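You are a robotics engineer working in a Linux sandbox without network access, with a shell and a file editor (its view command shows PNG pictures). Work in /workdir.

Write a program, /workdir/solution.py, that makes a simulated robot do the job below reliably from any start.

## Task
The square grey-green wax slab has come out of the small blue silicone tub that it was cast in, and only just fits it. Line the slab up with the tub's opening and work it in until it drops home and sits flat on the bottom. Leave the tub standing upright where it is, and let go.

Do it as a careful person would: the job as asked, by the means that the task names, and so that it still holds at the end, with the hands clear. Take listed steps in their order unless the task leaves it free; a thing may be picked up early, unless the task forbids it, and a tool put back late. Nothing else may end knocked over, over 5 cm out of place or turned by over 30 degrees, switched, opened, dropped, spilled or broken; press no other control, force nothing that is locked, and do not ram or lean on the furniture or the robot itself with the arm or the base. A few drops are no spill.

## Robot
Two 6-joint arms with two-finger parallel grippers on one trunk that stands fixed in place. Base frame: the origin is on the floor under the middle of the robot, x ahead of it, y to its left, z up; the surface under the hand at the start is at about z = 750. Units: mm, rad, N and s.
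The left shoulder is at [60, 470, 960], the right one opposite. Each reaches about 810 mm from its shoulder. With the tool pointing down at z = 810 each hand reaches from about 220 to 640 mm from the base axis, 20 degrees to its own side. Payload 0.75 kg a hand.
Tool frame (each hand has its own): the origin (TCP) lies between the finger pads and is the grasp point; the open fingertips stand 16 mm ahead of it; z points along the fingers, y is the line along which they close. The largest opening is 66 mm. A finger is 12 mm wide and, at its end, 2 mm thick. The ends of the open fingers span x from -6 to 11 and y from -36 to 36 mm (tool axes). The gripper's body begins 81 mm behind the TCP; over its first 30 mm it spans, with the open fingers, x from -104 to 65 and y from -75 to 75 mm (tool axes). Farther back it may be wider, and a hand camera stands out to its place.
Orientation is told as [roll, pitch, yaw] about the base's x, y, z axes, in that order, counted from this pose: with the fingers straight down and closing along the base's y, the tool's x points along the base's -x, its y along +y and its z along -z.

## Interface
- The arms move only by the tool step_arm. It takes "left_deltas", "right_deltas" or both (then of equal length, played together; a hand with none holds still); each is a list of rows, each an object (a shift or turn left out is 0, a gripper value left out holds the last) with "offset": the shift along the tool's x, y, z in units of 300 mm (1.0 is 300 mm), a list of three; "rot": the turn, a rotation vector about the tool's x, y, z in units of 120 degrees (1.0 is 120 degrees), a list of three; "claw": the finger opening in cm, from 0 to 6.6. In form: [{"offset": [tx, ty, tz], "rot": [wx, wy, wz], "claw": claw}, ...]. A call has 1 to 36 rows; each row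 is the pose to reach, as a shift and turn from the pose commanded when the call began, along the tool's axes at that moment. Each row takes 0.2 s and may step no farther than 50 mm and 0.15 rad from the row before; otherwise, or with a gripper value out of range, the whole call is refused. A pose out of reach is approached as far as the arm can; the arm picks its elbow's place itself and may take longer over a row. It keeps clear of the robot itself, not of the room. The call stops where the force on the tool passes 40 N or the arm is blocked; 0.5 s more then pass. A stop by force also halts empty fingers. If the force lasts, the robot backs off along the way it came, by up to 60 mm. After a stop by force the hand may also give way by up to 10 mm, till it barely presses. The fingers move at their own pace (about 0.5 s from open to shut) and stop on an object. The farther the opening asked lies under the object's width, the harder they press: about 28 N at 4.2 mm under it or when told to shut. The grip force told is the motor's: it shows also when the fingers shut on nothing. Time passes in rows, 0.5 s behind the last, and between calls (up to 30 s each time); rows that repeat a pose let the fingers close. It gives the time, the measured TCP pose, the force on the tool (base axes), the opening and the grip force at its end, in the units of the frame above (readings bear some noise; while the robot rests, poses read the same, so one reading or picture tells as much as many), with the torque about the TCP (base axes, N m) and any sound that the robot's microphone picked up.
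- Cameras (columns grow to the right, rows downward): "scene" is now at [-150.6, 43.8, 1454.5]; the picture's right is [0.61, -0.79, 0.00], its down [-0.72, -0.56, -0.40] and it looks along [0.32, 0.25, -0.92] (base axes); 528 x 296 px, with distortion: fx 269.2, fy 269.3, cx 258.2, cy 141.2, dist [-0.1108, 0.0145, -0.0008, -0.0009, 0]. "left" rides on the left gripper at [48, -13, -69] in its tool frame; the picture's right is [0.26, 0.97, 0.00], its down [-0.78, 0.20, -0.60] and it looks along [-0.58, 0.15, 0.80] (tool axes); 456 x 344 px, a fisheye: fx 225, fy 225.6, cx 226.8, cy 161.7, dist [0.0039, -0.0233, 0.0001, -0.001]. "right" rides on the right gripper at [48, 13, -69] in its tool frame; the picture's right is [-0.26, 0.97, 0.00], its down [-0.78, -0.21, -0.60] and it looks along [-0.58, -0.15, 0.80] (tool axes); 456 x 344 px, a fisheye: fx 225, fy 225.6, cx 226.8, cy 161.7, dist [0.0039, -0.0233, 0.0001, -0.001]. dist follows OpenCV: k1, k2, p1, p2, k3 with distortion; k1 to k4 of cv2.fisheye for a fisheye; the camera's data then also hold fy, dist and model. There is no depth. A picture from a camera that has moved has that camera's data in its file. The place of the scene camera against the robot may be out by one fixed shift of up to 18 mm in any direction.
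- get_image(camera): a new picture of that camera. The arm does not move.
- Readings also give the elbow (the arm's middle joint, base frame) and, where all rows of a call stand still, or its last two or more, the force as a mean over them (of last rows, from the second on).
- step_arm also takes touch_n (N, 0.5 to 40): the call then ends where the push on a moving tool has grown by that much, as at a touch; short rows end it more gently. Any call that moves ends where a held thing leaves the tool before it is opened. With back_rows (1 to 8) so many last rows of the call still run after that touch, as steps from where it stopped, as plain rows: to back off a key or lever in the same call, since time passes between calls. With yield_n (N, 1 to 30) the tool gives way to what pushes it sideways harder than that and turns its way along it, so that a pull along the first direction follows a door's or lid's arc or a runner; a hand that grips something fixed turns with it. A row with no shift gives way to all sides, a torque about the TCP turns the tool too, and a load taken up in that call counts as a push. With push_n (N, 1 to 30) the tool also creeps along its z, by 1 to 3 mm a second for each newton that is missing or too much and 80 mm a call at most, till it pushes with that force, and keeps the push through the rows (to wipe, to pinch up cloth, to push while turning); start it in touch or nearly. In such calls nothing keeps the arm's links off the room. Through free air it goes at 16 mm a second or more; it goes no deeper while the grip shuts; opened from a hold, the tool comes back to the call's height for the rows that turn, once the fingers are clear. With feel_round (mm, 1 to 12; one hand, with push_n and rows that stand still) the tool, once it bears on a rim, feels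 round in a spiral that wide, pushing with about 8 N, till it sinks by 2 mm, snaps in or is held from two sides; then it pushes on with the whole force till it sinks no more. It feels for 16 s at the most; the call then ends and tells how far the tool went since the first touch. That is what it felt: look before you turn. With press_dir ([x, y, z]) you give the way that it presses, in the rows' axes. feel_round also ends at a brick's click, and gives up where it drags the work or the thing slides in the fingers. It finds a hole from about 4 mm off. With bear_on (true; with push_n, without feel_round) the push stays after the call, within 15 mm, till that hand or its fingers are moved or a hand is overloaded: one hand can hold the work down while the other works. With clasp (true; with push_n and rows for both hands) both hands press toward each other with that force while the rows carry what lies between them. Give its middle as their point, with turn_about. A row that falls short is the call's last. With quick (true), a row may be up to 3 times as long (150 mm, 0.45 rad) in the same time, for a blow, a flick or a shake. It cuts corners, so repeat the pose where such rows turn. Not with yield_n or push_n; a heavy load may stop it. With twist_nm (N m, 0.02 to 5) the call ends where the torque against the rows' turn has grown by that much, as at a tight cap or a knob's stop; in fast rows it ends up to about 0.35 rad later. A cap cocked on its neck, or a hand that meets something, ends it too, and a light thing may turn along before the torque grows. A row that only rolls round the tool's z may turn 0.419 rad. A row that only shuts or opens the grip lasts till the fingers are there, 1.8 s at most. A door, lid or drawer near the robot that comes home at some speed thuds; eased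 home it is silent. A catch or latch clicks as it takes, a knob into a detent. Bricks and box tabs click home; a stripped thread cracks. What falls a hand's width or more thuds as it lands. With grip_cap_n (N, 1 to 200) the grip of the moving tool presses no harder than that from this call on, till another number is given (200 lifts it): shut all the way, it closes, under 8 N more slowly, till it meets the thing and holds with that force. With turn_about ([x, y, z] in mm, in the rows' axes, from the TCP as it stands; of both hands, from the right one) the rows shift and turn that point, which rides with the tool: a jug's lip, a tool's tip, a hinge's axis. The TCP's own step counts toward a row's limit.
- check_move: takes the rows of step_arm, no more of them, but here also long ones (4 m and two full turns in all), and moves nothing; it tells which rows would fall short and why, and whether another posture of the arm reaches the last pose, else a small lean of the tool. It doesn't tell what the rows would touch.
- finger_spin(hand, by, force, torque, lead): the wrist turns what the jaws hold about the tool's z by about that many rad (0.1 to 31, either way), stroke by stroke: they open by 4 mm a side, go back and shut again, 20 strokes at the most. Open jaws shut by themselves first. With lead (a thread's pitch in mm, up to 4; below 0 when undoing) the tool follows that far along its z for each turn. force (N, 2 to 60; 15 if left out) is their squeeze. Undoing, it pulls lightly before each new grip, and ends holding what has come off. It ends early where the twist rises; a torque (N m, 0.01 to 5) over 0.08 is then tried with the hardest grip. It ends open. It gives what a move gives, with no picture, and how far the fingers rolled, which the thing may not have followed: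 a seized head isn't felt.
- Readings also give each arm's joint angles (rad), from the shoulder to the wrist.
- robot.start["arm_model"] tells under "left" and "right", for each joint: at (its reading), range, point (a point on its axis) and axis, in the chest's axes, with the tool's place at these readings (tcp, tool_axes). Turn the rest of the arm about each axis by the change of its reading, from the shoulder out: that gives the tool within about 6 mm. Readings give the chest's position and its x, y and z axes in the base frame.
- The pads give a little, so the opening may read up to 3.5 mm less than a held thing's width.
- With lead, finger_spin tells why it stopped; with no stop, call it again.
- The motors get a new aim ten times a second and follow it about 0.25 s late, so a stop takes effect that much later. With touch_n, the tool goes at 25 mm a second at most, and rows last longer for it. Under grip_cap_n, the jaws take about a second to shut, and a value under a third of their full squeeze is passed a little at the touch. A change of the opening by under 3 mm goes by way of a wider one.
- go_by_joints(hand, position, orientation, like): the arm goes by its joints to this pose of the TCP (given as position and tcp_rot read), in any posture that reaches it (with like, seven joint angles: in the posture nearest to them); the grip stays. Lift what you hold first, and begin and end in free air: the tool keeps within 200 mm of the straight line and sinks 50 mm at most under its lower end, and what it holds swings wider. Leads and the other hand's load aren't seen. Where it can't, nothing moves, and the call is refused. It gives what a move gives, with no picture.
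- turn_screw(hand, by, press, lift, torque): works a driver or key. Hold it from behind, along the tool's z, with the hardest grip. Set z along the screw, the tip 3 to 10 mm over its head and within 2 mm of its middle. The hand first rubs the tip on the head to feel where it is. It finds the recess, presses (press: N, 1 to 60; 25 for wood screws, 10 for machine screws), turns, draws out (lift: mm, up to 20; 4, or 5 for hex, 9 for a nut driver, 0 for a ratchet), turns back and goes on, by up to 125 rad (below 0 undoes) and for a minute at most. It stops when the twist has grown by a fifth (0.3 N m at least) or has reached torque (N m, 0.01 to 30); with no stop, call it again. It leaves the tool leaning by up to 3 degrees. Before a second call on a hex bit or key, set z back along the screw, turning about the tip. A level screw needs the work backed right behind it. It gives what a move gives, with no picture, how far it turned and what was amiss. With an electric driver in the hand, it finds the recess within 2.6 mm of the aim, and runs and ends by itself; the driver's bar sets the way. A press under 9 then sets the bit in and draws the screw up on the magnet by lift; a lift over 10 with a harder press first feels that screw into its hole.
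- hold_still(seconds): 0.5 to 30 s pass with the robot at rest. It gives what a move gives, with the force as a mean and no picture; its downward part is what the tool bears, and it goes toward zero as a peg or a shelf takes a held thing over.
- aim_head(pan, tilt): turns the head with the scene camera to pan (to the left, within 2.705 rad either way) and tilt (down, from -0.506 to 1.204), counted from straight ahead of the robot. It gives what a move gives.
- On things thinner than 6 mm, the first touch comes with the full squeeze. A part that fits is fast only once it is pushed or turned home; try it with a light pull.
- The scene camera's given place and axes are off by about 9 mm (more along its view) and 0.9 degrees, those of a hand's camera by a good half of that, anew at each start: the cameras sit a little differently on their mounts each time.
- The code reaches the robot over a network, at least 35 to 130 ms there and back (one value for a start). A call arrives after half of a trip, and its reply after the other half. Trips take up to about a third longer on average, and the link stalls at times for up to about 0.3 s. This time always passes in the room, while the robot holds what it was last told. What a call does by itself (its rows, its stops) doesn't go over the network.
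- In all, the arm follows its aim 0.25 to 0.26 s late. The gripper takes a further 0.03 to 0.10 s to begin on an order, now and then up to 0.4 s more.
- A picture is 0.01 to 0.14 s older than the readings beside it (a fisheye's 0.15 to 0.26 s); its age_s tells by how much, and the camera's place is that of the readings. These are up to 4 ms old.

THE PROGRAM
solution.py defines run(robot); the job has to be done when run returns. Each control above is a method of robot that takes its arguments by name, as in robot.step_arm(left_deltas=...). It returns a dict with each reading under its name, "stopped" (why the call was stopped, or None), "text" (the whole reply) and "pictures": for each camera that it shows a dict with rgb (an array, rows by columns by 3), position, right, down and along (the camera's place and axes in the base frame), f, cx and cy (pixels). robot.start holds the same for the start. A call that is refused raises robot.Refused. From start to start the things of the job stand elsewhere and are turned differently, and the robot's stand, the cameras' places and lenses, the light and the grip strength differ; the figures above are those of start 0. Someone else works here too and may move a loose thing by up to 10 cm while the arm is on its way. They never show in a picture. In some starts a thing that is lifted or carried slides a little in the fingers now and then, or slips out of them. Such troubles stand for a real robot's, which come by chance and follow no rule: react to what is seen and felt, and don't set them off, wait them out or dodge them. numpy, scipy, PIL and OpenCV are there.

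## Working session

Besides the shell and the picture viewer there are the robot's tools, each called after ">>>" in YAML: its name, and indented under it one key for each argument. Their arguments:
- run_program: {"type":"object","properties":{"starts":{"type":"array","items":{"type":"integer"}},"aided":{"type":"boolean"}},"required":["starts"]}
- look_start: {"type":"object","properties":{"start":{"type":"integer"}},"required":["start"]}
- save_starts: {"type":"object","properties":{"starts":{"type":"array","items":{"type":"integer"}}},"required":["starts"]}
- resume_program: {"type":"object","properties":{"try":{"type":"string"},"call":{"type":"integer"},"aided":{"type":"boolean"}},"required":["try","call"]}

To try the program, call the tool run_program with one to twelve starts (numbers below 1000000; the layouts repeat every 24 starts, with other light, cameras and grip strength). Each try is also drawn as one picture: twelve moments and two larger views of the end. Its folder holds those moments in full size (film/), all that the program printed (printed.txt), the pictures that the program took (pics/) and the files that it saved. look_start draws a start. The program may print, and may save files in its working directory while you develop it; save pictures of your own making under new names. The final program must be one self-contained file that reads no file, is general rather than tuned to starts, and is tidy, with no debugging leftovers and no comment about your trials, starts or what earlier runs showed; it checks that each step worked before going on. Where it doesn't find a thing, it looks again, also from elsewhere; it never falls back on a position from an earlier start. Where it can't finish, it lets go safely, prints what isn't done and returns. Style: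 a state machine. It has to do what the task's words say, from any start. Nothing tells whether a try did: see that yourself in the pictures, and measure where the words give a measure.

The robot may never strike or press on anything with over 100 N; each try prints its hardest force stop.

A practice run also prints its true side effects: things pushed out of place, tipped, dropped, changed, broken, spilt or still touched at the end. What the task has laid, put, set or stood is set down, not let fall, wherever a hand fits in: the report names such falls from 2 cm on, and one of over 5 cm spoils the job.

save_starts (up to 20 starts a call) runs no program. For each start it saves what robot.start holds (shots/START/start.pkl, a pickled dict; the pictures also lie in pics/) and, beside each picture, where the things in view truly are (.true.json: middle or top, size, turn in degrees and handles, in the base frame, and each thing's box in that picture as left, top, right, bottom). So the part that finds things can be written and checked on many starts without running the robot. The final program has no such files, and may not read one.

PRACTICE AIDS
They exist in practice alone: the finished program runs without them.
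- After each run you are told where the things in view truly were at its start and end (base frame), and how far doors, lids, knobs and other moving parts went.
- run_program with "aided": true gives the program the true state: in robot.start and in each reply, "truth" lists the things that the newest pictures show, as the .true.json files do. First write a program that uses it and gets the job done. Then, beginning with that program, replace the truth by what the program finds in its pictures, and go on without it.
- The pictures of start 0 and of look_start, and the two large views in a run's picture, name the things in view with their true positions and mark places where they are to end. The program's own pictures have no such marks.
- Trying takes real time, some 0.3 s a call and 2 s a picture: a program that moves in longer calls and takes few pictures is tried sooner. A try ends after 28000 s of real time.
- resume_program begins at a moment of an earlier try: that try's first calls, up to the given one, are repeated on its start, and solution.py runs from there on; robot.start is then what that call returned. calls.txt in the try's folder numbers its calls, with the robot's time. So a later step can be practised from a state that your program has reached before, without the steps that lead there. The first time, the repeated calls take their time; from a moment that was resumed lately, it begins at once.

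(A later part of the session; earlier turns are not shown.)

```bash
cd /workdir && ls && wc -l src/*.py && cat src/a_vision.py
```

```text
an.py
an2.py
build.sh
fing.py
geo.py
geo2.py
geo3.py
kin.py
lib0.py
lib1.py
m.png
m_r.png
m_scene0.png
m_scene1.png
mont.py
pics
plot.py
runs
shots
solution.py
src
start0
t_plan.py
t_vis.py
tab.py
vis0.py
z.png
z.py
  339 src/a_vision.py
  181 src/b_arm.py
   95 src/c_plan.py
  288 src/d_job.py
   42 src/z_dev.py
  945 total
"""Puts the square wax slab back into its silicone tub.

The scene camera only says roughly where the things are. Everything fine is
measured by the working hand's own camera against its own fingertips, because
the arm's readings are off by millimetres and degrees. Units: mm and rad.
"""
from typing import NamedTuple

import cv2
import numpy as np
from scipy.ndimage import gaussian_filter1d, map_coordinates
from scipy.optimize import least_squares
from scipy.spatial.transform import Rotation

TABLE_Z = 750.0
UP = np.array([0.0, 0.0, 1.0])
QUARTER = np.pi / 2
FULL_GAP = 66.0
TIP_AHEAD = 16.0


class Shape(NamedTuple):
    """A thing's top face: rounded squares (half width, corner radius), outermost first."""
    name: str
    height: float
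    rings: tuple


SLAB = Shape("slab", 19.0, ((27.9, 11.5),))
TUB = Shape("tub", 28.0, ((37.15, 18.6), (30.25, 12.5)))
TUB_FLOOR = 4.0


# ---------------------------------------------------------------- geometry

def turn(vector):
    return Rotation.from_rotvec(vector).as_matrix()


def turn_vector(matrix):
    return Rotation.from_matrix(matrix).as_rotvec()


def turn_upright(normal):
    """The least turn that makes this normal vertical."""
    axis = np.cross(normal, UP)
    sine = np.linalg.norm(axis)
    return turn(axis / max(sine, 1e-12) * np.arctan2(sine, normal[2]))


def wrap_quarter(angle):
    return (angle + QUARTER / 2) % QUARTER - QUARTER / 2


class Pose(NamedTuple):
    rot: np.ndarray
    pos: np.ndarray

    @staticmethod
    def level(pos, yaw=0.0):
        return Pose(turn(yaw * UP), np.array(pos, float))

    def __matmul__(self, other):
        return Pose(self.rot @ other.rot, self.pos + self.rot @ other.pos)

    def inverse(self):
        return Pose(self.rot.T, -self.rot.T @ self.pos)

    def apply(self, points):
        return points @ self.rot.T + self.pos

    def shifted(self, shift):
        return Pose(self.rot, self.pos + shift)

    def raised(self, height):
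        return self.shifted(height * UP)

    @property
    def yaw(self):
        flat = turn_upright(self.rot[:, 2]) @ self.rot
        return np.arctan2(flat[1, 0], flat[0, 0])

    @property
    def lean(self):
        return np.arccos(np.clip(self.rot[2, 2], -1, 1))


def flat_distance(a, b):
    return np.linalg.norm(a.pos[:2] - b.pos[:2])


def ring_distance(xy, half, radius):
    """Signed distance of points from a rounded square."""
    q = np.abs(xy) - (half - radius)
    return np.linalg.norm(np.maximum(q, 0), axis=-1) + np.minimum(q.max(-1), 0) - radius


def ring_points(half, radius, per_side=14, per_corner=7):
    """Points along a rounded square, with their outward normals."""
    along = ((np.arange(per_side) + 0.5) / per_side * 2 - 1) * (half - radius)
    arc = (np.arange(per_corner) + 0.5) / per_corner * QUARTER
    normals = np.r_[np.tile([1.0, 0, 0], (per_side, 1)), np.c_[np.cos(arc), np.sin(arc), 0 * arc]]
    centres = np.c_[np.full(len(normals), half - radius),
                    np.r_[along, np.full(per_corner, half - radius)], np.zeros(len(normals))]
    quarters = [turn(k * QUARTER * UP).T for k in range(4)]
    return (np.concatenate([(centres + radius * normals) @ q for q in quarters]),
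            np.concatenate([normals @ q for q in quarters]))


# ---------------------------------------------------------------- pictures

class View:
    """A picture with its lens and the camera's pose."""
    STEP = 0.25
    FISHEYE_RADIUS = 238

    def __init__(self, picture, pose=None):
        self.rgb = picture["rgb"].astype(np.float32)
        self.focal = np.array([picture["f"], picture.get("fy", picture["f"])])
        self.centre = np.array([picture["cx"], picture["cy"]])
        self.dist = np.array(picture.get("dist", np.zeros(5)), float)
        self.fisheye = picture.get("model") == "fisheye"
        axes = np.c_[picture["right"], picture["down"], picture["along"]]
        self.pose = pose or Pose(turn(turn_vector(axes)), np.array(picture["position"], float))

    def project(self, points):
        local = (points - self.pose.pos) @ self.pose.rot
        radius = np.hypot(local[..., 0], local[..., 1]) + 1e-9
        angle = np.minimum(np.arctan2(radius, local[..., 2]), 1.3 if self.fisheye else 1.0)
        if self.fisheye:
            bent = angle * np.polyval(np.r_[self.dist[::-1], 1], angle ** 2)
        else:
            bent = np.tan(angle) * np.polyval([*self.dist[[4, 1, 0]], 1], np.tan(angle) ** 2)
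        return local[..., :2] * (bent / radius)[..., None] * self.focal + self.centre

    def rays(self, pixels):
        """Sight lines through pixels of a fisheye picture."""
        flat = ((pixels - self.centre) / self.focal).reshape(-1, 1, 2)
        flat = cv2.fisheye.undistortPoints(flat, np.eye(3), self.dist).reshape(-1, 2)
        return np.c_[flat, np.ones(len(flat))] @ self.pose.rot.T

    def shows(self, pixels):
        inside = ((pixels > 2) & (pixels < np.array(self.rgb.shape[1::-1]) - 3)).all(-1)
        if self.fisheye:
            inside &= np.linalg.norm(pixels - self.centre, axis=-1) < self.FISHEYE_RADIUS
        return inside

    def colours(self, pixels):
        where = [pixels[..., 1], pixels[..., 0]]
        return np.stack([map_coordinates(self.rgb[..., c], where, order=1, mode="nearest")
                         for c in range(3)], -1)

    def edges(self, points, tangents, outward, reach, rate):
        """Searches across a model outline for the best-rated colour step.

        rate(step, inside, outside) rates each place. Gives the pixels found,
        the outline's normals in the picture, and which finds count.
        """
        pixels = self.project(points)
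        along = self.project(points + 0.2 * tangents) - pixels
        along /= np.linalg.norm(along, axis=1, keepdims=True) + 1e-12
        across = along[:, ::-1] * [1, -1]
        across *= np.sign(((self.project(points + outward) - pixels) * across).sum(1))[:, None]
        margin = int(3 / self.STEP)
        offsets = np.arange(-reach - 3, reach + 3.01, self.STEP)
        line = pixels[:, None] + offsets[:, None] * across[:, None]
        profile = np.mean([self.colours(line + k * along[:, None]) for k in (-1, 0, 1)], 0)
        step = -gaussian_filter1d(profile, 3, axis=1, order=1)[:, margin:-margin] / self.STEP
        rating = rate(step, profile[:, :-2 * margin], profile[:, 2 * margin:])
        rows = np.arange(len(points))
        best = rating.argmax(1)
        middle = np.clip(best, 1, rating.shape[1] - 2)
        before, peak, after = (rating[rows, middle + k] for k in (-1, 0, 1))
        fine = np.clip(0.5 * (before - after) / (before - 2 * peak + after - 1e-9), -1, 1)
        found = pixels + (offsets[margin + middle] + fine * self.STEP)[:, None] * across
        good = (best == middle) & (peak > 2) & (np.minimum(before, after) > 0) & self.shows(found)
        return found, across, good


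class Palette:
    """Tells the things' colours by their tint against the table's grey."""

    def __init__(self, colours):
        top, low = colours.max(-1), colours.min(-1)
        plain = colours[(low > 0.72 * top) & (low > 95) & (top < 250)]
        self.grey = np.median(plain, 0) if len(plain) > 50 else np.full(3, 170.0)

    def tints(self, colours):
        """Green over blue, green over red, and brightness, all as logarithms."""
        log = np.log((colours + 1) / (self.grey + 1))
        return log[..., 1] - log[..., 2], log[..., 1] - log[..., 0], log.max(-1)

    def dark(self, colours):
        return self.tints(colours)[2] < -0.62

    def likeness(self, shape, colours):
        over_blue, over_red, light = self.tints(colours)
        if shape is TUB:
            return np.clip((over_red - over_blue - 0.12) / 0.1, 0, 1) * (over_red > 0.08) \
                * (over_blue < 0.1) * (light > -0.62)
        glare = (colours[..., 1] > 250) & (colours[..., 0] > 235)
        yellow = np.where(glare, 2 * (colours[..., 1] - colours[..., 2]) / 255, over_blue)
        return np.clip((yellow - 0.035) / 0.045, 0, 1) * (yellow < 0.3) \
            * (over_red > -0.06) * (over_red < 0.16) * (light > -0.4)


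class Map:
    """A picture redrawn from above, on a level plane."""
    CELL = 2.0

    def __init__(self, view, middle, reach):
        steps = np.arange(-reach, reach + 1, self.CELL)
        x, y = np.meshgrid(steps, steps, indexing="ij")
        self.points = np.stack([x, y, 0 * x], -1) + middle
        pixels = view.project(self.points)
        self.colours = view.colours(pixels)
        self.shown = view.shows(pixels)
        self.palette = Palette(self.colours[self.shown])

    def match(self, shape, hidden=None):
        """The best place for the shape's outline, and how well it matches (up to 1)."""
        known = self.shown & ~self.palette.dark(self.colours)
        if hidden is not None:
            known &= self.palette.likeness(hidden, self.colours) < 0.5
        votes = ((2 * self.palette.likeness(shape, self.colours) - 1) * known).astype(np.float32)
        half, radius = shape.rings[0]
        steps = self.CELL * np.arange(-32, 33)
        cells = np.stack(np.meshgrid(steps, steps, indexing="ij"), -1)
        best = (-1.0, None, 1.0)
        for scale in (0.86, 0.93, 1.0, 1.08, 1.16):
            for yaw in np.arange(0, QUARTER, QUARTER / 12):
                gap = ring_distance(cells @ turn(yaw * UP)[:2, :2] / scale, half, radius)
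                inside, around = (gap < 0) & (gap > -14), (gap > 0) & (gap < 8)
                pattern = (inside / inside.sum() - around / around.sum()).astype(np.float32) / 2
                score = cv2.filter2D(votes, -1, pattern, borderType=cv2.BORDER_CONSTANT)
                cell = np.unravel_index(score.argmax(), score.shape)
                if score[cell] > best[0]:
                    best = (float(score[cell]), Pose.level(self.points[cell], yaw), scale)
        return best


class Fit(NamedTuple):
    pose: Pose
    share: float


def edge_rater(palette, shape, inner):
    """How a colour step counts as the shape's outer edge, or as the tub's inner one."""
    def rate(step, inside, outside):
        if shape is SLAB:
            plain_outside = 1 - palette.likeness(SLAB, outside) * (outside[..., 1] > 0.8 * inside[..., 1])
            strength = 0.4 * np.linalg.norm(step, axis=-1) + np.maximum(step[..., 1] - step[..., 2], 0)
            return strength * (palette.likeness(SLAB, inside) > 0.3) * (0.3 + 0.7 * plain_outside)
        clear = ~palette.dark(inside) & ~palette.dark(outside)
        if inner:
            both_blue = np.minimum(palette.likeness(TUB, inside), palette.likeness(TUB, outside)) > 0.5
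            return -step[..., :2].mean(-1) * both_blue * clear
        strength = step[..., 2] - step[..., 0] + 0.3 * np.abs(step[..., 1])
        return strength * (palette.likeness(TUB, inside) > 0.5) * clear \
            * (palette.likeness(SLAB, outside) < 0.5)
    return rate


def fit_shape(view, palette, shape, guess, lean_doubt, height_doubt):
    """Fits the top face's outlines in all six freedoms; the doubts weigh the guess."""
    def moved(x):
        return Pose(guess.rot @ turn(x[:3]), guess.pos + guess.rot @ x[3:])

    def misfit(x, sights):
        eye = moved(x).inverse()
        origin = eye.apply(view.pose.pos)
        gaps = []
        for ring, rays in sights:
            rays = rays @ eye.rot.T
            gaps.append(ring_distance(origin[:2] - rays[:, :2] * origin[2] / rays[:, 2:], *ring))
        return np.concatenate(gaps)

    def cost(x, sights, tolerance):
        gaps = misfit(x, sights)
        robust = np.sign(gaps) * tolerance * np.sqrt(np.log1p((gaps / tolerance) ** 2))
        return np.r_[robust / 0.45, x / [lean_doubt, lean_doubt, 0.3, 10, 10, height_doubt]]

    x = np.zeros(6)
    total = 0
    for reach, tolerance in ((8, 1.5), (5, 0.8), (3, 0.4), (2, 0.3)):
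        pose, sights, total = moved(x), [], 0
        for inner, ring in enumerate(shape.rings):
            points, normals = ring_points(*ring)
            found, _, good = view.edges(pose.apply(points), np.cross(UP, normals) @ pose.rot.T,
                                        0.2 * normals @ pose.rot.T, reach, edge_rater(palette, shape, inner))
            total += len(points)
            if good.any():
                sights.append((ring, view.rays(found[good])))
        if not sights:
            return Fit(guess, 0.0)
        x = least_squares(cost, x, args=(sights, tolerance), x_scale=[0.02] * 3 + [1] * 3).x
    return Fit(moved(x), (np.abs(misfit(x, sights)) < 0.45).sum() / total)


def finger_outline():
    """Points, tangents and outward directions along the open fingers' ends, in the tool frame."""
    inner = FULL_GAP / 2
    lines = (([4.9, inner, TIP_AHEAD], [-1, 0, 0], [0, -0.7, 0.7], np.linspace(2.5, 7.3, 6)),
             ([-4.9, inner, TIP_AHEAD], [-0.347, 0.094, -1], [-0.7, -0.7, 0], np.linspace(3, 25, 10)),
             ([4.9, inner + 1.9, TIP_AHEAD], [0.204, 0.419, -1], [0.7, 0.7, 0], np.linspace(2, 18, 10)))
    rows = np.array([[np.add(start, np.multiply(t, way)), way, out]
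                     for start, way, out, steps in lines for t in steps])
    rows = np.concatenate([rows, rows * [1, -1, 1]])
    return rows[:, 0], rows[:, 1], rows[:, 2]


def find_mount(picture, stated):
    """The camera's true pose in the tool frame, from the open fingers; None if they aren't clear."""
    points, tangents, outward = finger_outline()
    view = View(picture, stated)
    light = cv2.GaussianBlur(np.log(np.clip(view.rgb.max(-1), 50, 140)), (0, 0), 1.5)
    steps = np.arange(-22, 23, 2.0)
    shifts = np.stack(np.meshgrid(steps, steps, steps), -1).reshape(-1, 1, 3)

    def brightness(side):
        pixels = view.project(points + 1.5 * side * outward - shifts)
        return map_coordinates(light, [pixels[..., 1], pixels[..., 0]], order=0, mode="nearest")

    x = np.r_[shifts[(brightness(1) - brightness(-1)).sum(1).argmax(), 0], np.zeros(3)]

    def mounted(x):
        return Pose(turn(x[3:]) @ stated.rot, stated.pos + x[:3])

    def misfit(x, found, across, good):
        view.pose = mounted(x)
        return np.r_[((view.project(points) - found) * across).sum(1)[good], x[3:] * 60]

    for reach in (7, 4, 2):
        view.pose = mounted(x)
        edges = view.edges(points, tangents, 0.2 * outward, reach,
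                           lambda step, inside, outside: -step.mean(-1) - 3)
        result = least_squares(misfit, x, args=edges, loss="cauchy", f_scale=reach / 5)
        x = result.x
    return mounted(x) if (np.abs(result.fun[:-3]) < 0.8).sum() > 0.7 * len(points) else None
```

```bash
cd /workdir && cat src/b_arm.py src/c_plan.py
```

```text
# ---------------------------------------------------------------- arms

FINGERS_DOWN = np.diag([-1.0, 1.0, -1.0])


class Setback(Exception):
    """A step did not work out."""


class Linkage:
    """An arm's kinematics, as its motors read them."""
    MOVING = [0, 1, 3, 4, 5, 6]

    def __init__(self, model, chest):
        self.at = np.array(model["at"])[self.MOVING]
        self.limits = np.array(model["range"])[self.MOVING]
        self.points = chest.apply(np.array(model["point"])[self.MOVING])
        axes = np.array(model["axis"])[self.MOVING] @ chest.rot.T
        self.axes = axes / np.linalg.norm(axes, axis=1, keepdims=True)
        self.tool = chest @ Pose(turn(turn_vector(np.array(model["tool_axes"]).T)), np.array(model["tcp"]))
        shoulder, elbow, wrist = self.points[[1, 2, 4]]
        self.shoulder = shoulder
        self.wrist_in_tool = self.tool.inverse().apply(wrist)
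        self.length = np.linalg.norm(elbow - shoulder) + np.linalg.norm(wrist - elbow)

    def spare_reach(self, pose):
        return self.length - np.linalg.norm(pose.apply(self.wrist_in_tool) - self.shoulder)

    def forward(self, joints):
        """The tool's pose and the Jacobian."""
        chain, axes, points = Pose(np.eye(3), np.zeros(3)), [], []
        for axis, point, rot in zip(self.axes, self.points, turn(self.axes * (joints - self.at)[:, None])):
            axes.append(chain.rot @ axis)
            points.append(chain.apply(point))
            chain = chain @ Pose(rot, point - rot @ point)
        pose = chain @ self.tool
        return pose, np.r_[np.cross(axes, pose.pos - np.array(points)).T, np.array(axes).T]

    def inverse(self, pose, joints):
        for _ in range(40):
            now, jacobian = self.forward(joints)
            error = np.r_[pose.pos - now.pos, turn_vector(pose.rot @ now.rot.T)]
            step = np.linalg.lstsq(jacobian, error, rcond=None)[0]
            joints = np.clip(joints + step / max(1, np.abs(step).max() / 0.25), *self.limits.T)
            if np.abs(step).max() < 1e-5:
                return joints
        raise Setback("a pose is out of reach")


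def blend(a, b, share):
    return Pose(a.rot @ turn(share * turn_vector(a.rot.T @ b.rot)), a.pos + share * (b.pos - a.pos))


def separation(a, b):
    return np.linalg.norm(b.pos - a.pos), np.linalg.norm(turn_vector(a.rot.T @ b.rot))


class Hand:
    """One arm with its gripper and camera.

    Friction lets each joint rest on either side of its aim, so every row leads
    each joint by its lag in the way it is going. Poses are levelled: `level`
    turns the read orientation into the one that the camera has seen.
    """
    MAX_ROWS = 34
    STILL = np.array([0.8, 0.8, 1.2, 2.0, 2.0, 2.0]) / 1000

    def __init__(self, robot, side):
        self.robot, self.side, self.reading = robot, side, robot.start
        axes = np.array(robot.start["chest axes"]).T
        self.linkage = Linkage(robot.start["arm_model"][side], Pose(axes, np.array(robot.start["chest position"])))
        self.aim = self.read_pose
        self.lag_rising = np.array([-2.0, -7.0, -9.0, -4.0, -3.0, -3.0]) / 1000
        self.lag_falling = np.array([3.0, 32.0, 5.0, 4.0, 5.0, 4.0]) / 1000
        self.level = np.eye(3)
        self.mount = self.aim.inverse() @ View(robot.start["pictures"][side]).pose
        self.mount_found = False

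    @property
    def read_pose(self):
        rot = Rotation.from_euler("xyz", self.reading[self.side + "_tcp_rot"]).as_matrix()
        return Pose(rot @ FINGERS_DOWN, np.array(self.reading[self.side + "_position"], float))

    @property
    def pose(self):
        read = self.read_pose
        return Pose(self.level @ read.rot, read.pos)

    @property
    def joints(self):
        read = np.array(self.reading[self.side + "_joint angles"])[Linkage.MOVING]
        return self.linkage.inverse(self.read_pose, read)

    @property
    def gap(self):
        return self.reading[self.side + "_finger_gap"]

    def send(self, aims, gap=None, **options):
        """Plays the aims as rows. Gives why the call was stopped, or None."""
        path, rows = [self.aim], []
        for aim in aims:
            last = path[-1]
            shift, angle = separation(last, aim)
            parts = int(max(shift / 45, angle / 0.14)) + 1
            path += [blend(last, aim, (k + 1) / parts) for k in range(parts)]
        for first in range(1, len(path), self.MAX_ROWS):
            batch = path[first:first + self.MAX_ROWS]
            steps = [self.aim.inverse() @ aim for aim in batch]
            rows = [{"offset": (step.pos / 300).tolist(),
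                     "rot": (turn_vector(step.rot) / np.radians(120)).tolist(),
                     **({} if gap is None else {"claw": gap / 10})} for step in steps]
            self.reading = self.robot.step_arm(**{self.side + "_deltas": rows}, **options)
            stopped = self.reading["stopped"]
            if stopped:
                self.aim = self.aim_after_stop(stopped, [self.aim] + batch)
                return stopped
            self.aim = batch[-1]
        return None

    def aim_after_stop(self, why, path):
        read = self.read_pose
        if "measured" in why:
            return read
        line = [blend(a, b, share) for a, b in zip(path, path[1:]) for share in np.linspace(0, 1, 12)]
        return min(line, key=lambda aim: np.linalg.norm(aim.pos - read.pos))

    def move(self, target, speed=70.0, **options):
        """Goes in a straight line, easing in and out. Gives why it was stopped, or None."""
        start, goal = self.read_pose, Pose(self.level.T @ target.rot, target.pos)
        shift, angle = separation(start, goal)
        count = int(max(shift / (0.2 * speed), angle / (0.001 * speed))) + 3
        before = wanted = resting = self.joints
        aim = self.linkage.inverse(self.aim, before)
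        way, aims = np.zeros(6), []
        for time in np.arange(1, count + 1) / count:
            wanted = self.linkage.inverse(blend(start, goal, (1 - np.cos(np.pi * time)) / 2), wanted)
            going = np.abs(wanted - resting) > self.STILL
            way = np.where(going, np.sign(wanted - resting), way)
            following = going | (way * (wanted - resting) > 0)
            aim = np.where(following, wanted - np.where(way > 0, self.lag_rising, self.lag_falling), aim)
            resting = np.where(following, wanted, resting)
            aims.append(self.linkage.forward(aim)[0])
        stopped = self.send(aims + aims[-1:] * 2, **options)
        if not stopped:
            self.learn_lags(self.joints - aim, way, self.joints - before)
        return stopped

    def learn_lags(self, lag, way, travel):
        telling = way * travel > 0.006
        for lags, sign in ((self.lag_rising, 1), (self.lag_falling, -1)):
            lags += 0.4 * np.clip(lag - lags, -0.01, 0.01) * (telling & (way == sign))

    def go(self, target, speed=70.0, within=None):
        """A move that has to get through; with `within` it is repeated till it is that near."""
        stops = 0
        for _ in range(5):
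            stopped = self.move(target, speed)
            stops += bool(stopped)
            if stops > 1:
                raise Setback(f"the {self.side} hand was stopped: {stopped}")
            if not stopped and (within is None or separation(self.pose, target)[0] < within):
                return

    def set_gap(self, gap):
        self.send([self.aim] * 4, gap)

    def look(self):
        """A new picture, placed by the levelled pose and the true mount."""
        picture = self.robot.get_image(camera=self.side)["pictures"][self.side]
        if not self.mount_found and self.gap > FULL_GAP - 1.5:
            mount = find_mount(picture, self.mount)
            self.mount, self.mount_found = mount or self.mount, mount is not None
        return View(picture, self.pose @ self.mount)

    def level_by(self, seen):
        """Takes a seen face to be truly level. Gives the turn about the TCP that this means for all else."""
        rot, tcp = turn_upright(seen.rot[:, 2]), self.pose.pos
        self.level = turn_upright((rot @ self.level).T @ UP)
        return Pose(rot, tcp - rot @ tcp)


# ---------------------------------------------------------------- planning

DECK_FRONT, DECK_TOP = 172.0, 842.0
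HAND_HULL = np.array([[x, side * y, z] for side in (1, -1) for x, y, z in (
    (6, 36, 16), (-6, 36, 16), (12, 48, -12), (-16, 48, -12), (22, 75, -45), (-25, 75, -45),
    (65, 25, -62), (65, 75, -81))], float)
GRIP_DEPTH = 10.0
CARRY_HEIGHT = 43.0
PITCHES = np.radians([-8, 0, 8, 16, 24])
LEAST_SPARE_REACH = 14.0
RELAY_COST = 5.0


def grip_pose(pitch):
    """The tool's pose in the slab's frame, with the fingers pitched forward and holding its top part."""
    rot = turn([0, -pitch, 0]) @ FINGERS_DOWN
    depth = GRIP_DEPTH - 5 * abs(np.sin(pitch))
    return Pose(rot, np.array([0.7 * depth * np.tan(pitch), 0, -depth]) - TIP_AHEAD * rot[:, 2])


def facing(pose, yaw):
    """The same square, with that one of its four sides ahead which is nearest to the yaw."""
    quarters = np.round((yaw - pose.yaw) / QUARTER)
    return Pose(pose.rot @ turn(quarters * QUARTER * UP), pose.pos)


def deck_clearance(tool):
    hull = tool.apply(HAND_HULL)
    return np.maximum(hull[:, 0] - DECK_FRONT, hull[:, 2] - DECK_TOP).min()


def tub_clearance(tool, tub):
    hull = (tub.inverse() @ tool).apply(HAND_HULL)
    return np.maximum(ring_distance(hull[:, :2], *TUB.rings[0]), hull[:, 2]).min()


def can_take(hand, tool):
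    return hand.linkage.spare_reach(tool) > LEAST_SPARE_REACH / 2 and deck_clearance(tool) > -5


class Leg(NamedTuple):
    """One hand's carry: the slab's yaw when taken and when put, and where it goes (None: the tub)."""
    cost: float
    hand: Hand
    pitch: float
    take_yaw: float
    put_yaw: float
    stopover: Pose = None


def posture_cost(hand, place, pitch, avoid):
    """How awkward it is to hold the slab at this place: stretch, twist, and what stands near."""
    tool = place @ grip_pose(pitch)
    spare = hand.linkage.spare_reach(tool.raised(40))
    cost = (max(0, 85 - spare) / 40) ** 2 + 1000 * (spare < LEAST_SPARE_REACH)
    cost += (place.yaw / 1.0) ** 4 + (max(0, 15 - deck_clearance(tool)) / 6) ** 2
    if avoid is not None:
        cost += (max(0, 18 - tub_clearance(tool, avoid)) / 5) ** 2
    return cost


def best_leg(hand, slab, goal, tub, stopover):
    legs = []
    for pitch in PITCHES:
        ends = []
        for place, avoid in ((slab, tub), (goal, tub if stopover else None)):
            ways = [facing(place, yaw) for yaw in (-QUARTER, 0, QUARTER)]
            ends.append(min((posture_cost(hand, way, pitch, avoid), way.yaw) for way in ways))
        (take_cost, take_yaw), (put_cost, put_yaw) = ends
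        cost = take_cost + put_cost + ((pitch - 0.07) / 0.25) ** 2
        legs.append(Leg(cost, hand, pitch, take_yaw, put_yaw, goal if stopover else None))
    return min(legs, key=lambda leg: leg.cost)


def plan_leg(hands, slab, tub, favoured=None):
    """The next carry: straight to the tub, or to a stopover from which the other hand takes it on.

    A stopover lies on the line between the two things, where there is sure to be table.
    """
    options = [(leg.cost, leg) for leg in (best_leg(hand, slab, tub, tub, False) for hand in hands)]
    for share in np.arange(0.15, 0.8, 0.075):
        spot = slab.pos + share * (tub.pos - slab.pos) * [1, 1, 0]
        if np.linalg.norm((spot - tub.pos)[:2]) < 105:
            break
        for yaw in np.radians([0, 22, 45, 68]):
            stopover = Pose.level(spot, yaw)
            for first, second in (hands, hands[::-1]):
                leg = best_leg(first, slab, stopover, tub, True)
                options.append((RELAY_COST + leg.cost + best_leg(second, stopover, tub, tub, False).cost, leg))
    cost, leg = min(options, key=lambda option: option[0] - 1.5 * (option[1].hand is favoured))
    if cost > 500:
        raise Setback("the slab or the tub is out of reach")
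    return leg
```

```bash
cd /workdir && cat src/d_job.py src/z_dev.py; cat mont.py; ls runs/006_start15 runs/006_start15/pics | head -80
```

```text
# ---------------------------------------------------------------- the job

HELD_GAPS = (49.0, 60.0)
GRIP_GAP = 44.0
TRAVEL_Z = 905.0


class Slipped(Setback):
    """The slab has left the fingers."""


def sight(view, shape, expected, sure=False, least_share=0.45, lean_doubt=0.08, height_doubt=12.0):
    """Finds a thing near where it is expected in a hand's picture. Gives its pose, or None."""
    chart = Map(view, expected.pos, 150)
    fits = [fit_shape(view, chart.palette, shape, expected, lean_doubt, height_doubt)] if sure else []
    if not fits or fits[0].share < least_share + 0.2:
        score, place, scale = chart.match(shape, hidden=SLAB if shape is TUB else None)
        if score > 0.2:
            eye = view.pose.pos
            place = facing(Pose(place.rot, eye + (place.pos - eye) / scale), expected.yaw)
            fits.append(fit_shape(view, chart.palette, shape, place, 0.08, 8.0))
    best = max(fits, key=lambda fit: fit.share, default=None)
    return best.pose if best and best.share >= least_share else None


def mismatch(a, b):
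    """How far two squares are out of line: sideways in mm, and turned in degrees."""
    return flat_distance(a, b), abs(np.degrees(wrap_quarter(a.yaw - b.yaw)))


class Job:
    """The state machine. Each state is a method that gives the next state."""
    MOST_SETBACKS = 8
    MOST_STATES = 80

    def __init__(self, robot):
        self.robot = robot
        self.hands = (Hand(robot, "left"), Hand(robot, "right"))
        self.hand = self.leg = self.held = None
        self.known = {}
        self.in_scene = {}
        self.scene_bias = np.zeros(3)
        self.setbacks = 0

    def run(self):
        self.robot.aim_head(pan=0.0, tilt=1.0)
        state = self.survey
        for _ in range(self.MOST_STATES):
            try:
                state = state()
            except (Setback, self.robot.Refused) as trouble:
                print(f"{state.__name__}: {trouble}")
                self.setbacks += 1
                state = self.recover if self.setbacks <= self.MOST_SETBACKS else self.give_up
            if state is None:
                return
        self.give_up()

    # ---- looking

    def glance(self, *shapes):
        """Looks with the scene camera and notes what has moved. Tells whether it saw all."""
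        view = View(self.robot.get_image(camera="scene")["pictures"]["scene"])
        found = 0
        for shape in shapes:
            score, place, _ = Map(view, np.array([400, 0, TABLE_Z + shape.height]), 400).match(shape)
            if score > 0.64:
                found += 1
                before, self.in_scene[shape] = self.in_scene.get(shape), place
                if before is None or flat_distance(before, place) > 8 or mismatch(before, place)[1] > 12:
                    self.known[shape] = place.shifted(self.scene_bias)
        return found == len(shapes)

    def measure(self, view, shape, sure=False, least_share=0.45):
        """Sights a thing that rests level, and levels the hand by it."""
        doubts = dict(lean_doubt=0.015, height_doubt=2.5) if sure else {}
        seen = sight(view, shape, self.known[shape], sure, least_share, **doubts)
        if seen is None or seen.lean > 0.17:
            return False
        levelling = self.hand.level_by(seen)
        view.pose = levelling @ view.pose
        self.known[shape] = levelling @ seen
        return True

    def check_hold(self, view=None):
        """Makes sure that the slab is still held and, given a picture, sees how."""
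        if not HELD_GAPS[0] < self.hand.gap < HELD_GAPS[1]:
            self.held = None
            raise Slipped("the slab is not between the fingers")
        if view is not None:
            seen = sight(view, SLAB, self.hand.pose @ self.held, True, 0.4, 0.05, 3.0)
            if seen is None:
                raise Setback("the held slab can't be made out")
            self.held = self.hand.pose.inverse() @ seen

    # ---- moving

    def travel(self, hand, target):
        """Goes with an empty hand, by way of a height that clears everything on the table."""
        if hand.pose.pos[2] < TRAVEL_Z - 30:
            hand.go(self.backed(hand.pose, TRAVEL_Z - 20 - hand.pose.pos[2]))
        hand.go(target, speed=110)

    @staticmethod
    def backed(tool, distance, behind=0.0):
        """The tool drawn back along its fingers, and toward its camera's side."""
        return tool.shifted(tool.rot @ [behind, 0, -distance])

    def park(self, hand):
        home = Pose(FINGERS_DOWN, np.array([300.0, 0.72 * hand.linkage.shoulder[1], 950.0]))
        if separation(hand.pose, home)[0] > 40:
            self.travel(hand, home)

    def use(self, hand):
        self.park(self.hands[hand is self.hands[0]])
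        self.hand = hand

    def carry(self, slab, **how):
        """Takes the held slab to this pose."""
        try:
            self.hand.go(slab @ self.held.inverse(), **how)
        finally:
            self.check_hold()

    # ---- states

    def survey(self):
        if self.glance(SLAB, TUB):
            return self.plan
        for hand in self.hands:
            self.park(hand)
        if self.glance(SLAB, TUB):
            return self.plan
        raise Setback("the slab and the tub are not both in sight")

    def plan(self):
        self.leg = plan_leg(self.hands, self.known[SLAB], self.known[TUB])
        return self.find_slab

    def find_slab(self):
        self.use(self.leg.hand)
        hand = self.hand
        if hand.gap < FULL_GAP - 1.5:
            hand.set_gap(FULL_GAP)
        for distance, behind in ((125, 35), (190, 40), (150, 100)):
            grip = facing(self.known[SLAB], self.leg.take_yaw) @ grip_pose(self.leg.pitch)
            lookout = self.backed(grip, distance, behind)
            if not can_take(hand, lookout):
                continue
            self.travel(hand, lookout)
            if self.measure(hand.look(), SLAB) and hand.mount_found:
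                break
            self.glance(SLAB, TUB)
        else:
            raise Setback("the slab is not in the hand camera's sight")
        if not self.scene_bias.any():
            self.scene_bias = (self.known[SLAB].pos - self.in_scene[SLAB].pos) * [1, 1, 0]
            self.known[TUB] = self.known[TUB].shifted(self.scene_bias)
        self.leg = plan_leg(self.hands, self.known[SLAB], self.known[TUB], favoured=hand)
        return self.take if self.leg.hand is hand else self.find_slab

    def take(self):
        hand, grip = self.hand, grip_pose(self.leg.pitch)
        stages = ((65, 12.0, 10.0), (24, 2.0, 2.5), (0, 2.5, 4.0))
        stage = 0
        for _ in range(9):
            distance, most_off, most_turned = stages[stage]
            slab = facing(self.known[SLAB], self.leg.take_yaw)
            hand.go(self.backed(slab @ grip, distance), speed=50)
            if not self.measure(hand.look(), SLAB, sure=stage > 0):
                raise Setback("lost sight of the slab")
            if flat_distance(self.known[SLAB], slab) > 25:
                hand.go(self.backed(hand.pose, 70 - distance))
                return self.plan
            aimed_at = self.backed(hand.pose, -distance) @ grip.inverse()
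            off, turned = mismatch(aimed_at, self.known[SLAB])
            high = aimed_at.pos[2] - self.known[SLAB].pos[2]
            print(f"take: {distance} mm short, {off:.1f} mm off, {high:.1f} mm high, turned {turned:.1f}")
            if off > most_off or turned > most_turned:
                stage = min(stage, 1)
            elif distance:
                stage += 1
            elif abs(high) < 1.5:
                break
        else:
            raise Setback("the fingers don't come into line with the slab")
        self.held = hand.pose.inverse() @ facing(self.known[SLAB], self.leg.take_yaw)
        hand.set_gap(GRIP_GAP)
        self.check_hold()
        return self.lift

    def lift(self):
        self.carry((self.hand.pose @ self.held).raised(CARRY_HEIGHT), speed=45)
        self.check_hold(self.hand.look())
        return self.set_down if self.leg.stopover else self.find_tub

    def set_down(self):
        spot = facing(self.leg.stopover, self.leg.put_yaw)
        self.carry(spot.raised(CARRY_HEIGHT), speed=55)
        self.check_hold(self.hand.look())
        self.carry(spot.raised(12), speed=40)
        self.hand.move(spot.raised(-10) @ self.held.inverse(), speed=15, touch_n=6)
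        self.known[SLAB] = Pose.level(spot.pos, spot.yaw)
        self.let_go()
        self.hand.go(self.backed(self.hand.pose, 70))
        self.measure(self.hand.look(), SLAB)
        return self.plan

    def let_go(self):
        self.held = None
        self.hand.set_gap(FULL_GAP)

    def over_tub(self, height, ahead=0.0, aside=0.0):
        """The slab's pose with its bottom this far above the tub's rim."""
        tub = facing(self.known[TUB], self.leg.put_yaw)
        return tub.shifted(tub.rot @ [ahead, aside, SLAB.height + height])

    def find_tub(self):
        for ahead, aside in ((-80, 0), (5, 0), (10, 70), (10, -70), (-130, 0)):
            lookout = self.over_tub(CARRY_HEIGHT - TUB.height, ahead, aside)
            if not can_take(self.hand, lookout @ self.held.inverse()):
                continue
            self.carry(lookout, speed=55)
            view = self.hand.look()
            self.check_hold(view)
            if self.measure(view, TUB, least_share=0.3):
                return self.insert
            self.glance(TUB)
        raise Setback("the tub is not in the hand camera's sight")

    def insert(self):
        hand = self.hand
        stages = ((CARRY_HEIGHT - TUB.height, 5.0, 5.0), (4.0, 1.5, 2.0), (None, 2.5, 4.0))
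        stage = 0
        for _ in range(10):
            height, most_off, most_turned = stages[stage]
            if height is None:
                tips = self.held.inverse().apply(HAND_HULL)[:, 2].min()
                height = -tips - SLAB.height + 0.7
            tub = self.known[TUB]
            self.carry(self.over_tub(height), speed=35)
            view = hand.look()
            self.check_hold(view)
            if not self.measure(view, TUB, sure=True, least_share=0.2) or flat_distance(self.known[TUB], tub) > 25:
                self.carry((hand.pose @ self.held).raised(CARRY_HEIGHT - TUB.height - height), speed=35)
                return self.find_tub
            slab = hand.pose @ self.held
            off, turned = mismatch(slab, self.known[TUB])
            high = slab.pos[2] - self.over_tub(height).pos[2]
            print(f"insert: {height:.0f} mm over the rim, {off:.1f} mm off, {high:.1f} mm high, "
                  f"turned {turned:.1f}, leaning {np.degrees(slab.lean):.1f}")
            if off > most_off or turned > most_turned:
                stage = min(stage, 1)
            elif stage < 2:
                stage += 1
            elif high < 2.0:
                self.let_go()
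                return self.inspect
        raise Setback("the slab doesn't come into line with the tub")

    def inspect(self):
        hand = self.hand
        hand.go(hand.pose.raised(25), speed=35)
        tub = facing(self.known[TUB], self.leg.put_yaw)
        hand.go(self.backed(tub @ grip_pose(self.leg.pitch), 60, 10))
        view = hand.look()
        self.measure(view, TUB, True)
        tub = self.known[TUB]
        slab = sight(view, SLAB, tub.raised(TUB_FLOOR + SLAB.height - TUB.height), True)
        if slab:
            print("inspect", (tub.inverse() @ slab).pos.round(1), np.degrees(slab.lean).round(1), mismatch(slab, tub))
        return self.finish

    def recover(self):
        return self.give_up

    def finish(self):
        self.park(self.hand)
        print("Done: the slab sits flat on the bottom of the tub.")

    def give_up(self):
        print("Not done")


def run(robot):
    Job(robot).run()


# ======== development only
import pickle as _pk, traceback as _tb
_LOG=[]
def _f(p): return f"{np.round(p.pos,1)} yaw{np.degrees(p.yaw):.1f} lean{np.degrees(p.lean):.1f}"
_fit=fit_shape
def fit_shape(view,pal,shape,guess,a,b):
    r=_fit(view,pal,shape,guess,a,b); print(f"      fit {shape.name} share {r.share:.2f} {_f(r.pose)}")
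    _LOG.append(('fit',_N[0],shape.name,tuple(view.pose),tuple(guess),a,b,tuple(r.pose),r.share,pal.grey)); return r
_N=[0]
class _Spy:
    def __init__(s,r): s.r=r; s.start=r.start; s.Refused=r.Refused
    def __getattr__(s,n):
        def call(**k):
            o=getattr(s.r,n)(**k); _N[0]+=1
            if n=='get_image':
                T=o.get('truth') or []; T=T['things'] if isinstance(T,dict) else T
                print(f"    #{_N[0]} pic {k['camera']}",*[f"{t['name'][-4:]} {t['centre']} y{t['yaw']} t{t['tilt']}" for t in T if t['name'] in('grey-green wax slab','blue silicone tub')])
                _LOG.append(('pic',_N[0],k['camera'],o['pictures'][k['camera']],T))
            elif o.get('stopped'): print(f"    #{_N[0]} STOP",o['stopped'])
            if 'heard' in o.get('text','') or 'sound' in o.get('text',''): print('    SOUND',[l for l in o['text'].split('\n') if 'heard' in l or 'sound' in l])
            return o
        return call
_move=Hand.move
def _mv(self,target,speed=70.0,**k):
    r=_move(self,target,speed,**k); p=self.pose
    print(f"    #{_N[0]} t{self.reading['clock']} move {self.side} {np.round(target.pos)} err {np.round(p.pos-target.pos,1)} {np.round(np.degrees(turn_vector(p.rot@target.rot.T)),1)} F{self.reading[self.side+'_ft_force']} gap{self.gap}")
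    return r
Hand.move=_mv
def _wrap(n):
    f=getattr(Job,n)
    def g(self):
        print('==',n,*([f'{self.leg.hand.side} pitch{np.degrees(self.leg.pitch):.0f} relay={self.leg.stopover is not None}'] if self.leg else []), *([f'held {_f(Pose(FINGERS_DOWN,np.zeros(3))@self.held)}'] if self.held else [])); return f(self)
    g.__name__=n; setattr(Job,n,g)
for _n in 'survey plan find_slab take lift set_down find_tub insert inspect recover finish give_up press unseat nudge level_slab free_slab'.split():
    if hasattr(Job,_n): _wrap(_n)
def run(robot):
    np.set_printoptions(suppress=True,linewidth=200)
    try: Job(_Spy(robot)).run()
    except Exception: print(_tb.format_exc())
    _pk.dump(_LOG,open('log.pkl','wb'))
import sys,glob,cv2,numpy as np,os
def mont(files,out,n=4,sc=1.0):
    ims=[]
    for f in files:
        im=cv2.imread(f); im=cv2.resize(im,(int(456*sc),int(344*sc)),interpolation=cv2.INTER_CUBIC if sc>1 else cv2.INTER_AREA)
        cv2.putText(im,os.path.basename(f)[:-4],(3,14),0,.5,(0,255,255),1); ims.append(im)
    while len(ims)%n: ims.append(np.zeros_like(ims[0]))
    cv2.imwrite(out,np.vstack([np.hstack(ims[i:i+n]) for i in range(0,len(ims),n)]))
if __name__=='__main__':
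    fs=[f for f in sorted(glob.glob(sys.argv[1]+'/pics/*.png')) if not os.path.basename(f).startswith('000')]
    a=int(sys.argv[2]) if len(sys.argv)>2 else 0; b=int(sys.argv[3]) if len(sys.argv)>3 else 99
    print(len(fs)); mont(fs[a:b],'m.png',int(sys.argv[4]) if len(sys.argv)>4 else 4,float(sys.argv[5]) if len(sys.argv)>5 else 1)
runs/006_start15:
calls.txt
film
film.png
log.pkl
pics
printed.txt
solution.py

runs/006_start15/pics:
000_left.json
000_left.png
000_right.json
000_right.png
000_scene.json
000_scene.png
002_scene.json
002_scene.png
006_left.json
006_left.png
009_left.json
009_left.png
011_left.json
011_left.png
013_left.json
013_left.png
016_left.json
016_left.png
019_left.json
019_left.png
022_left.json
022_left.png
024_left.json
024_left.png
028_left.json
028_left.png
031_left.json
031_left.png
034_left.json
034_left.png
037_left.json
037_left.png
041_left.json
041_left.png
044_left.json
044_left.png
047_left.json
047_left.png
050_left.json
050_left.png
054_left.json
054_left.png
057_left.json
057_left.png
061_left.json
061_left.png
063_left.json
063_left.png
067_left.json
067_left.png
070_left.json
070_left.png
074_left.json
074_left.png
076_left.json
076_left.png
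080_left.json
080_left.png
083_left.json
083_left.png
086_left.json
086_left.png
089_left.json
089_left.png
092_left.json
092_left.png
095_left.json
095_left.png
098_left.json
098_left.png
```

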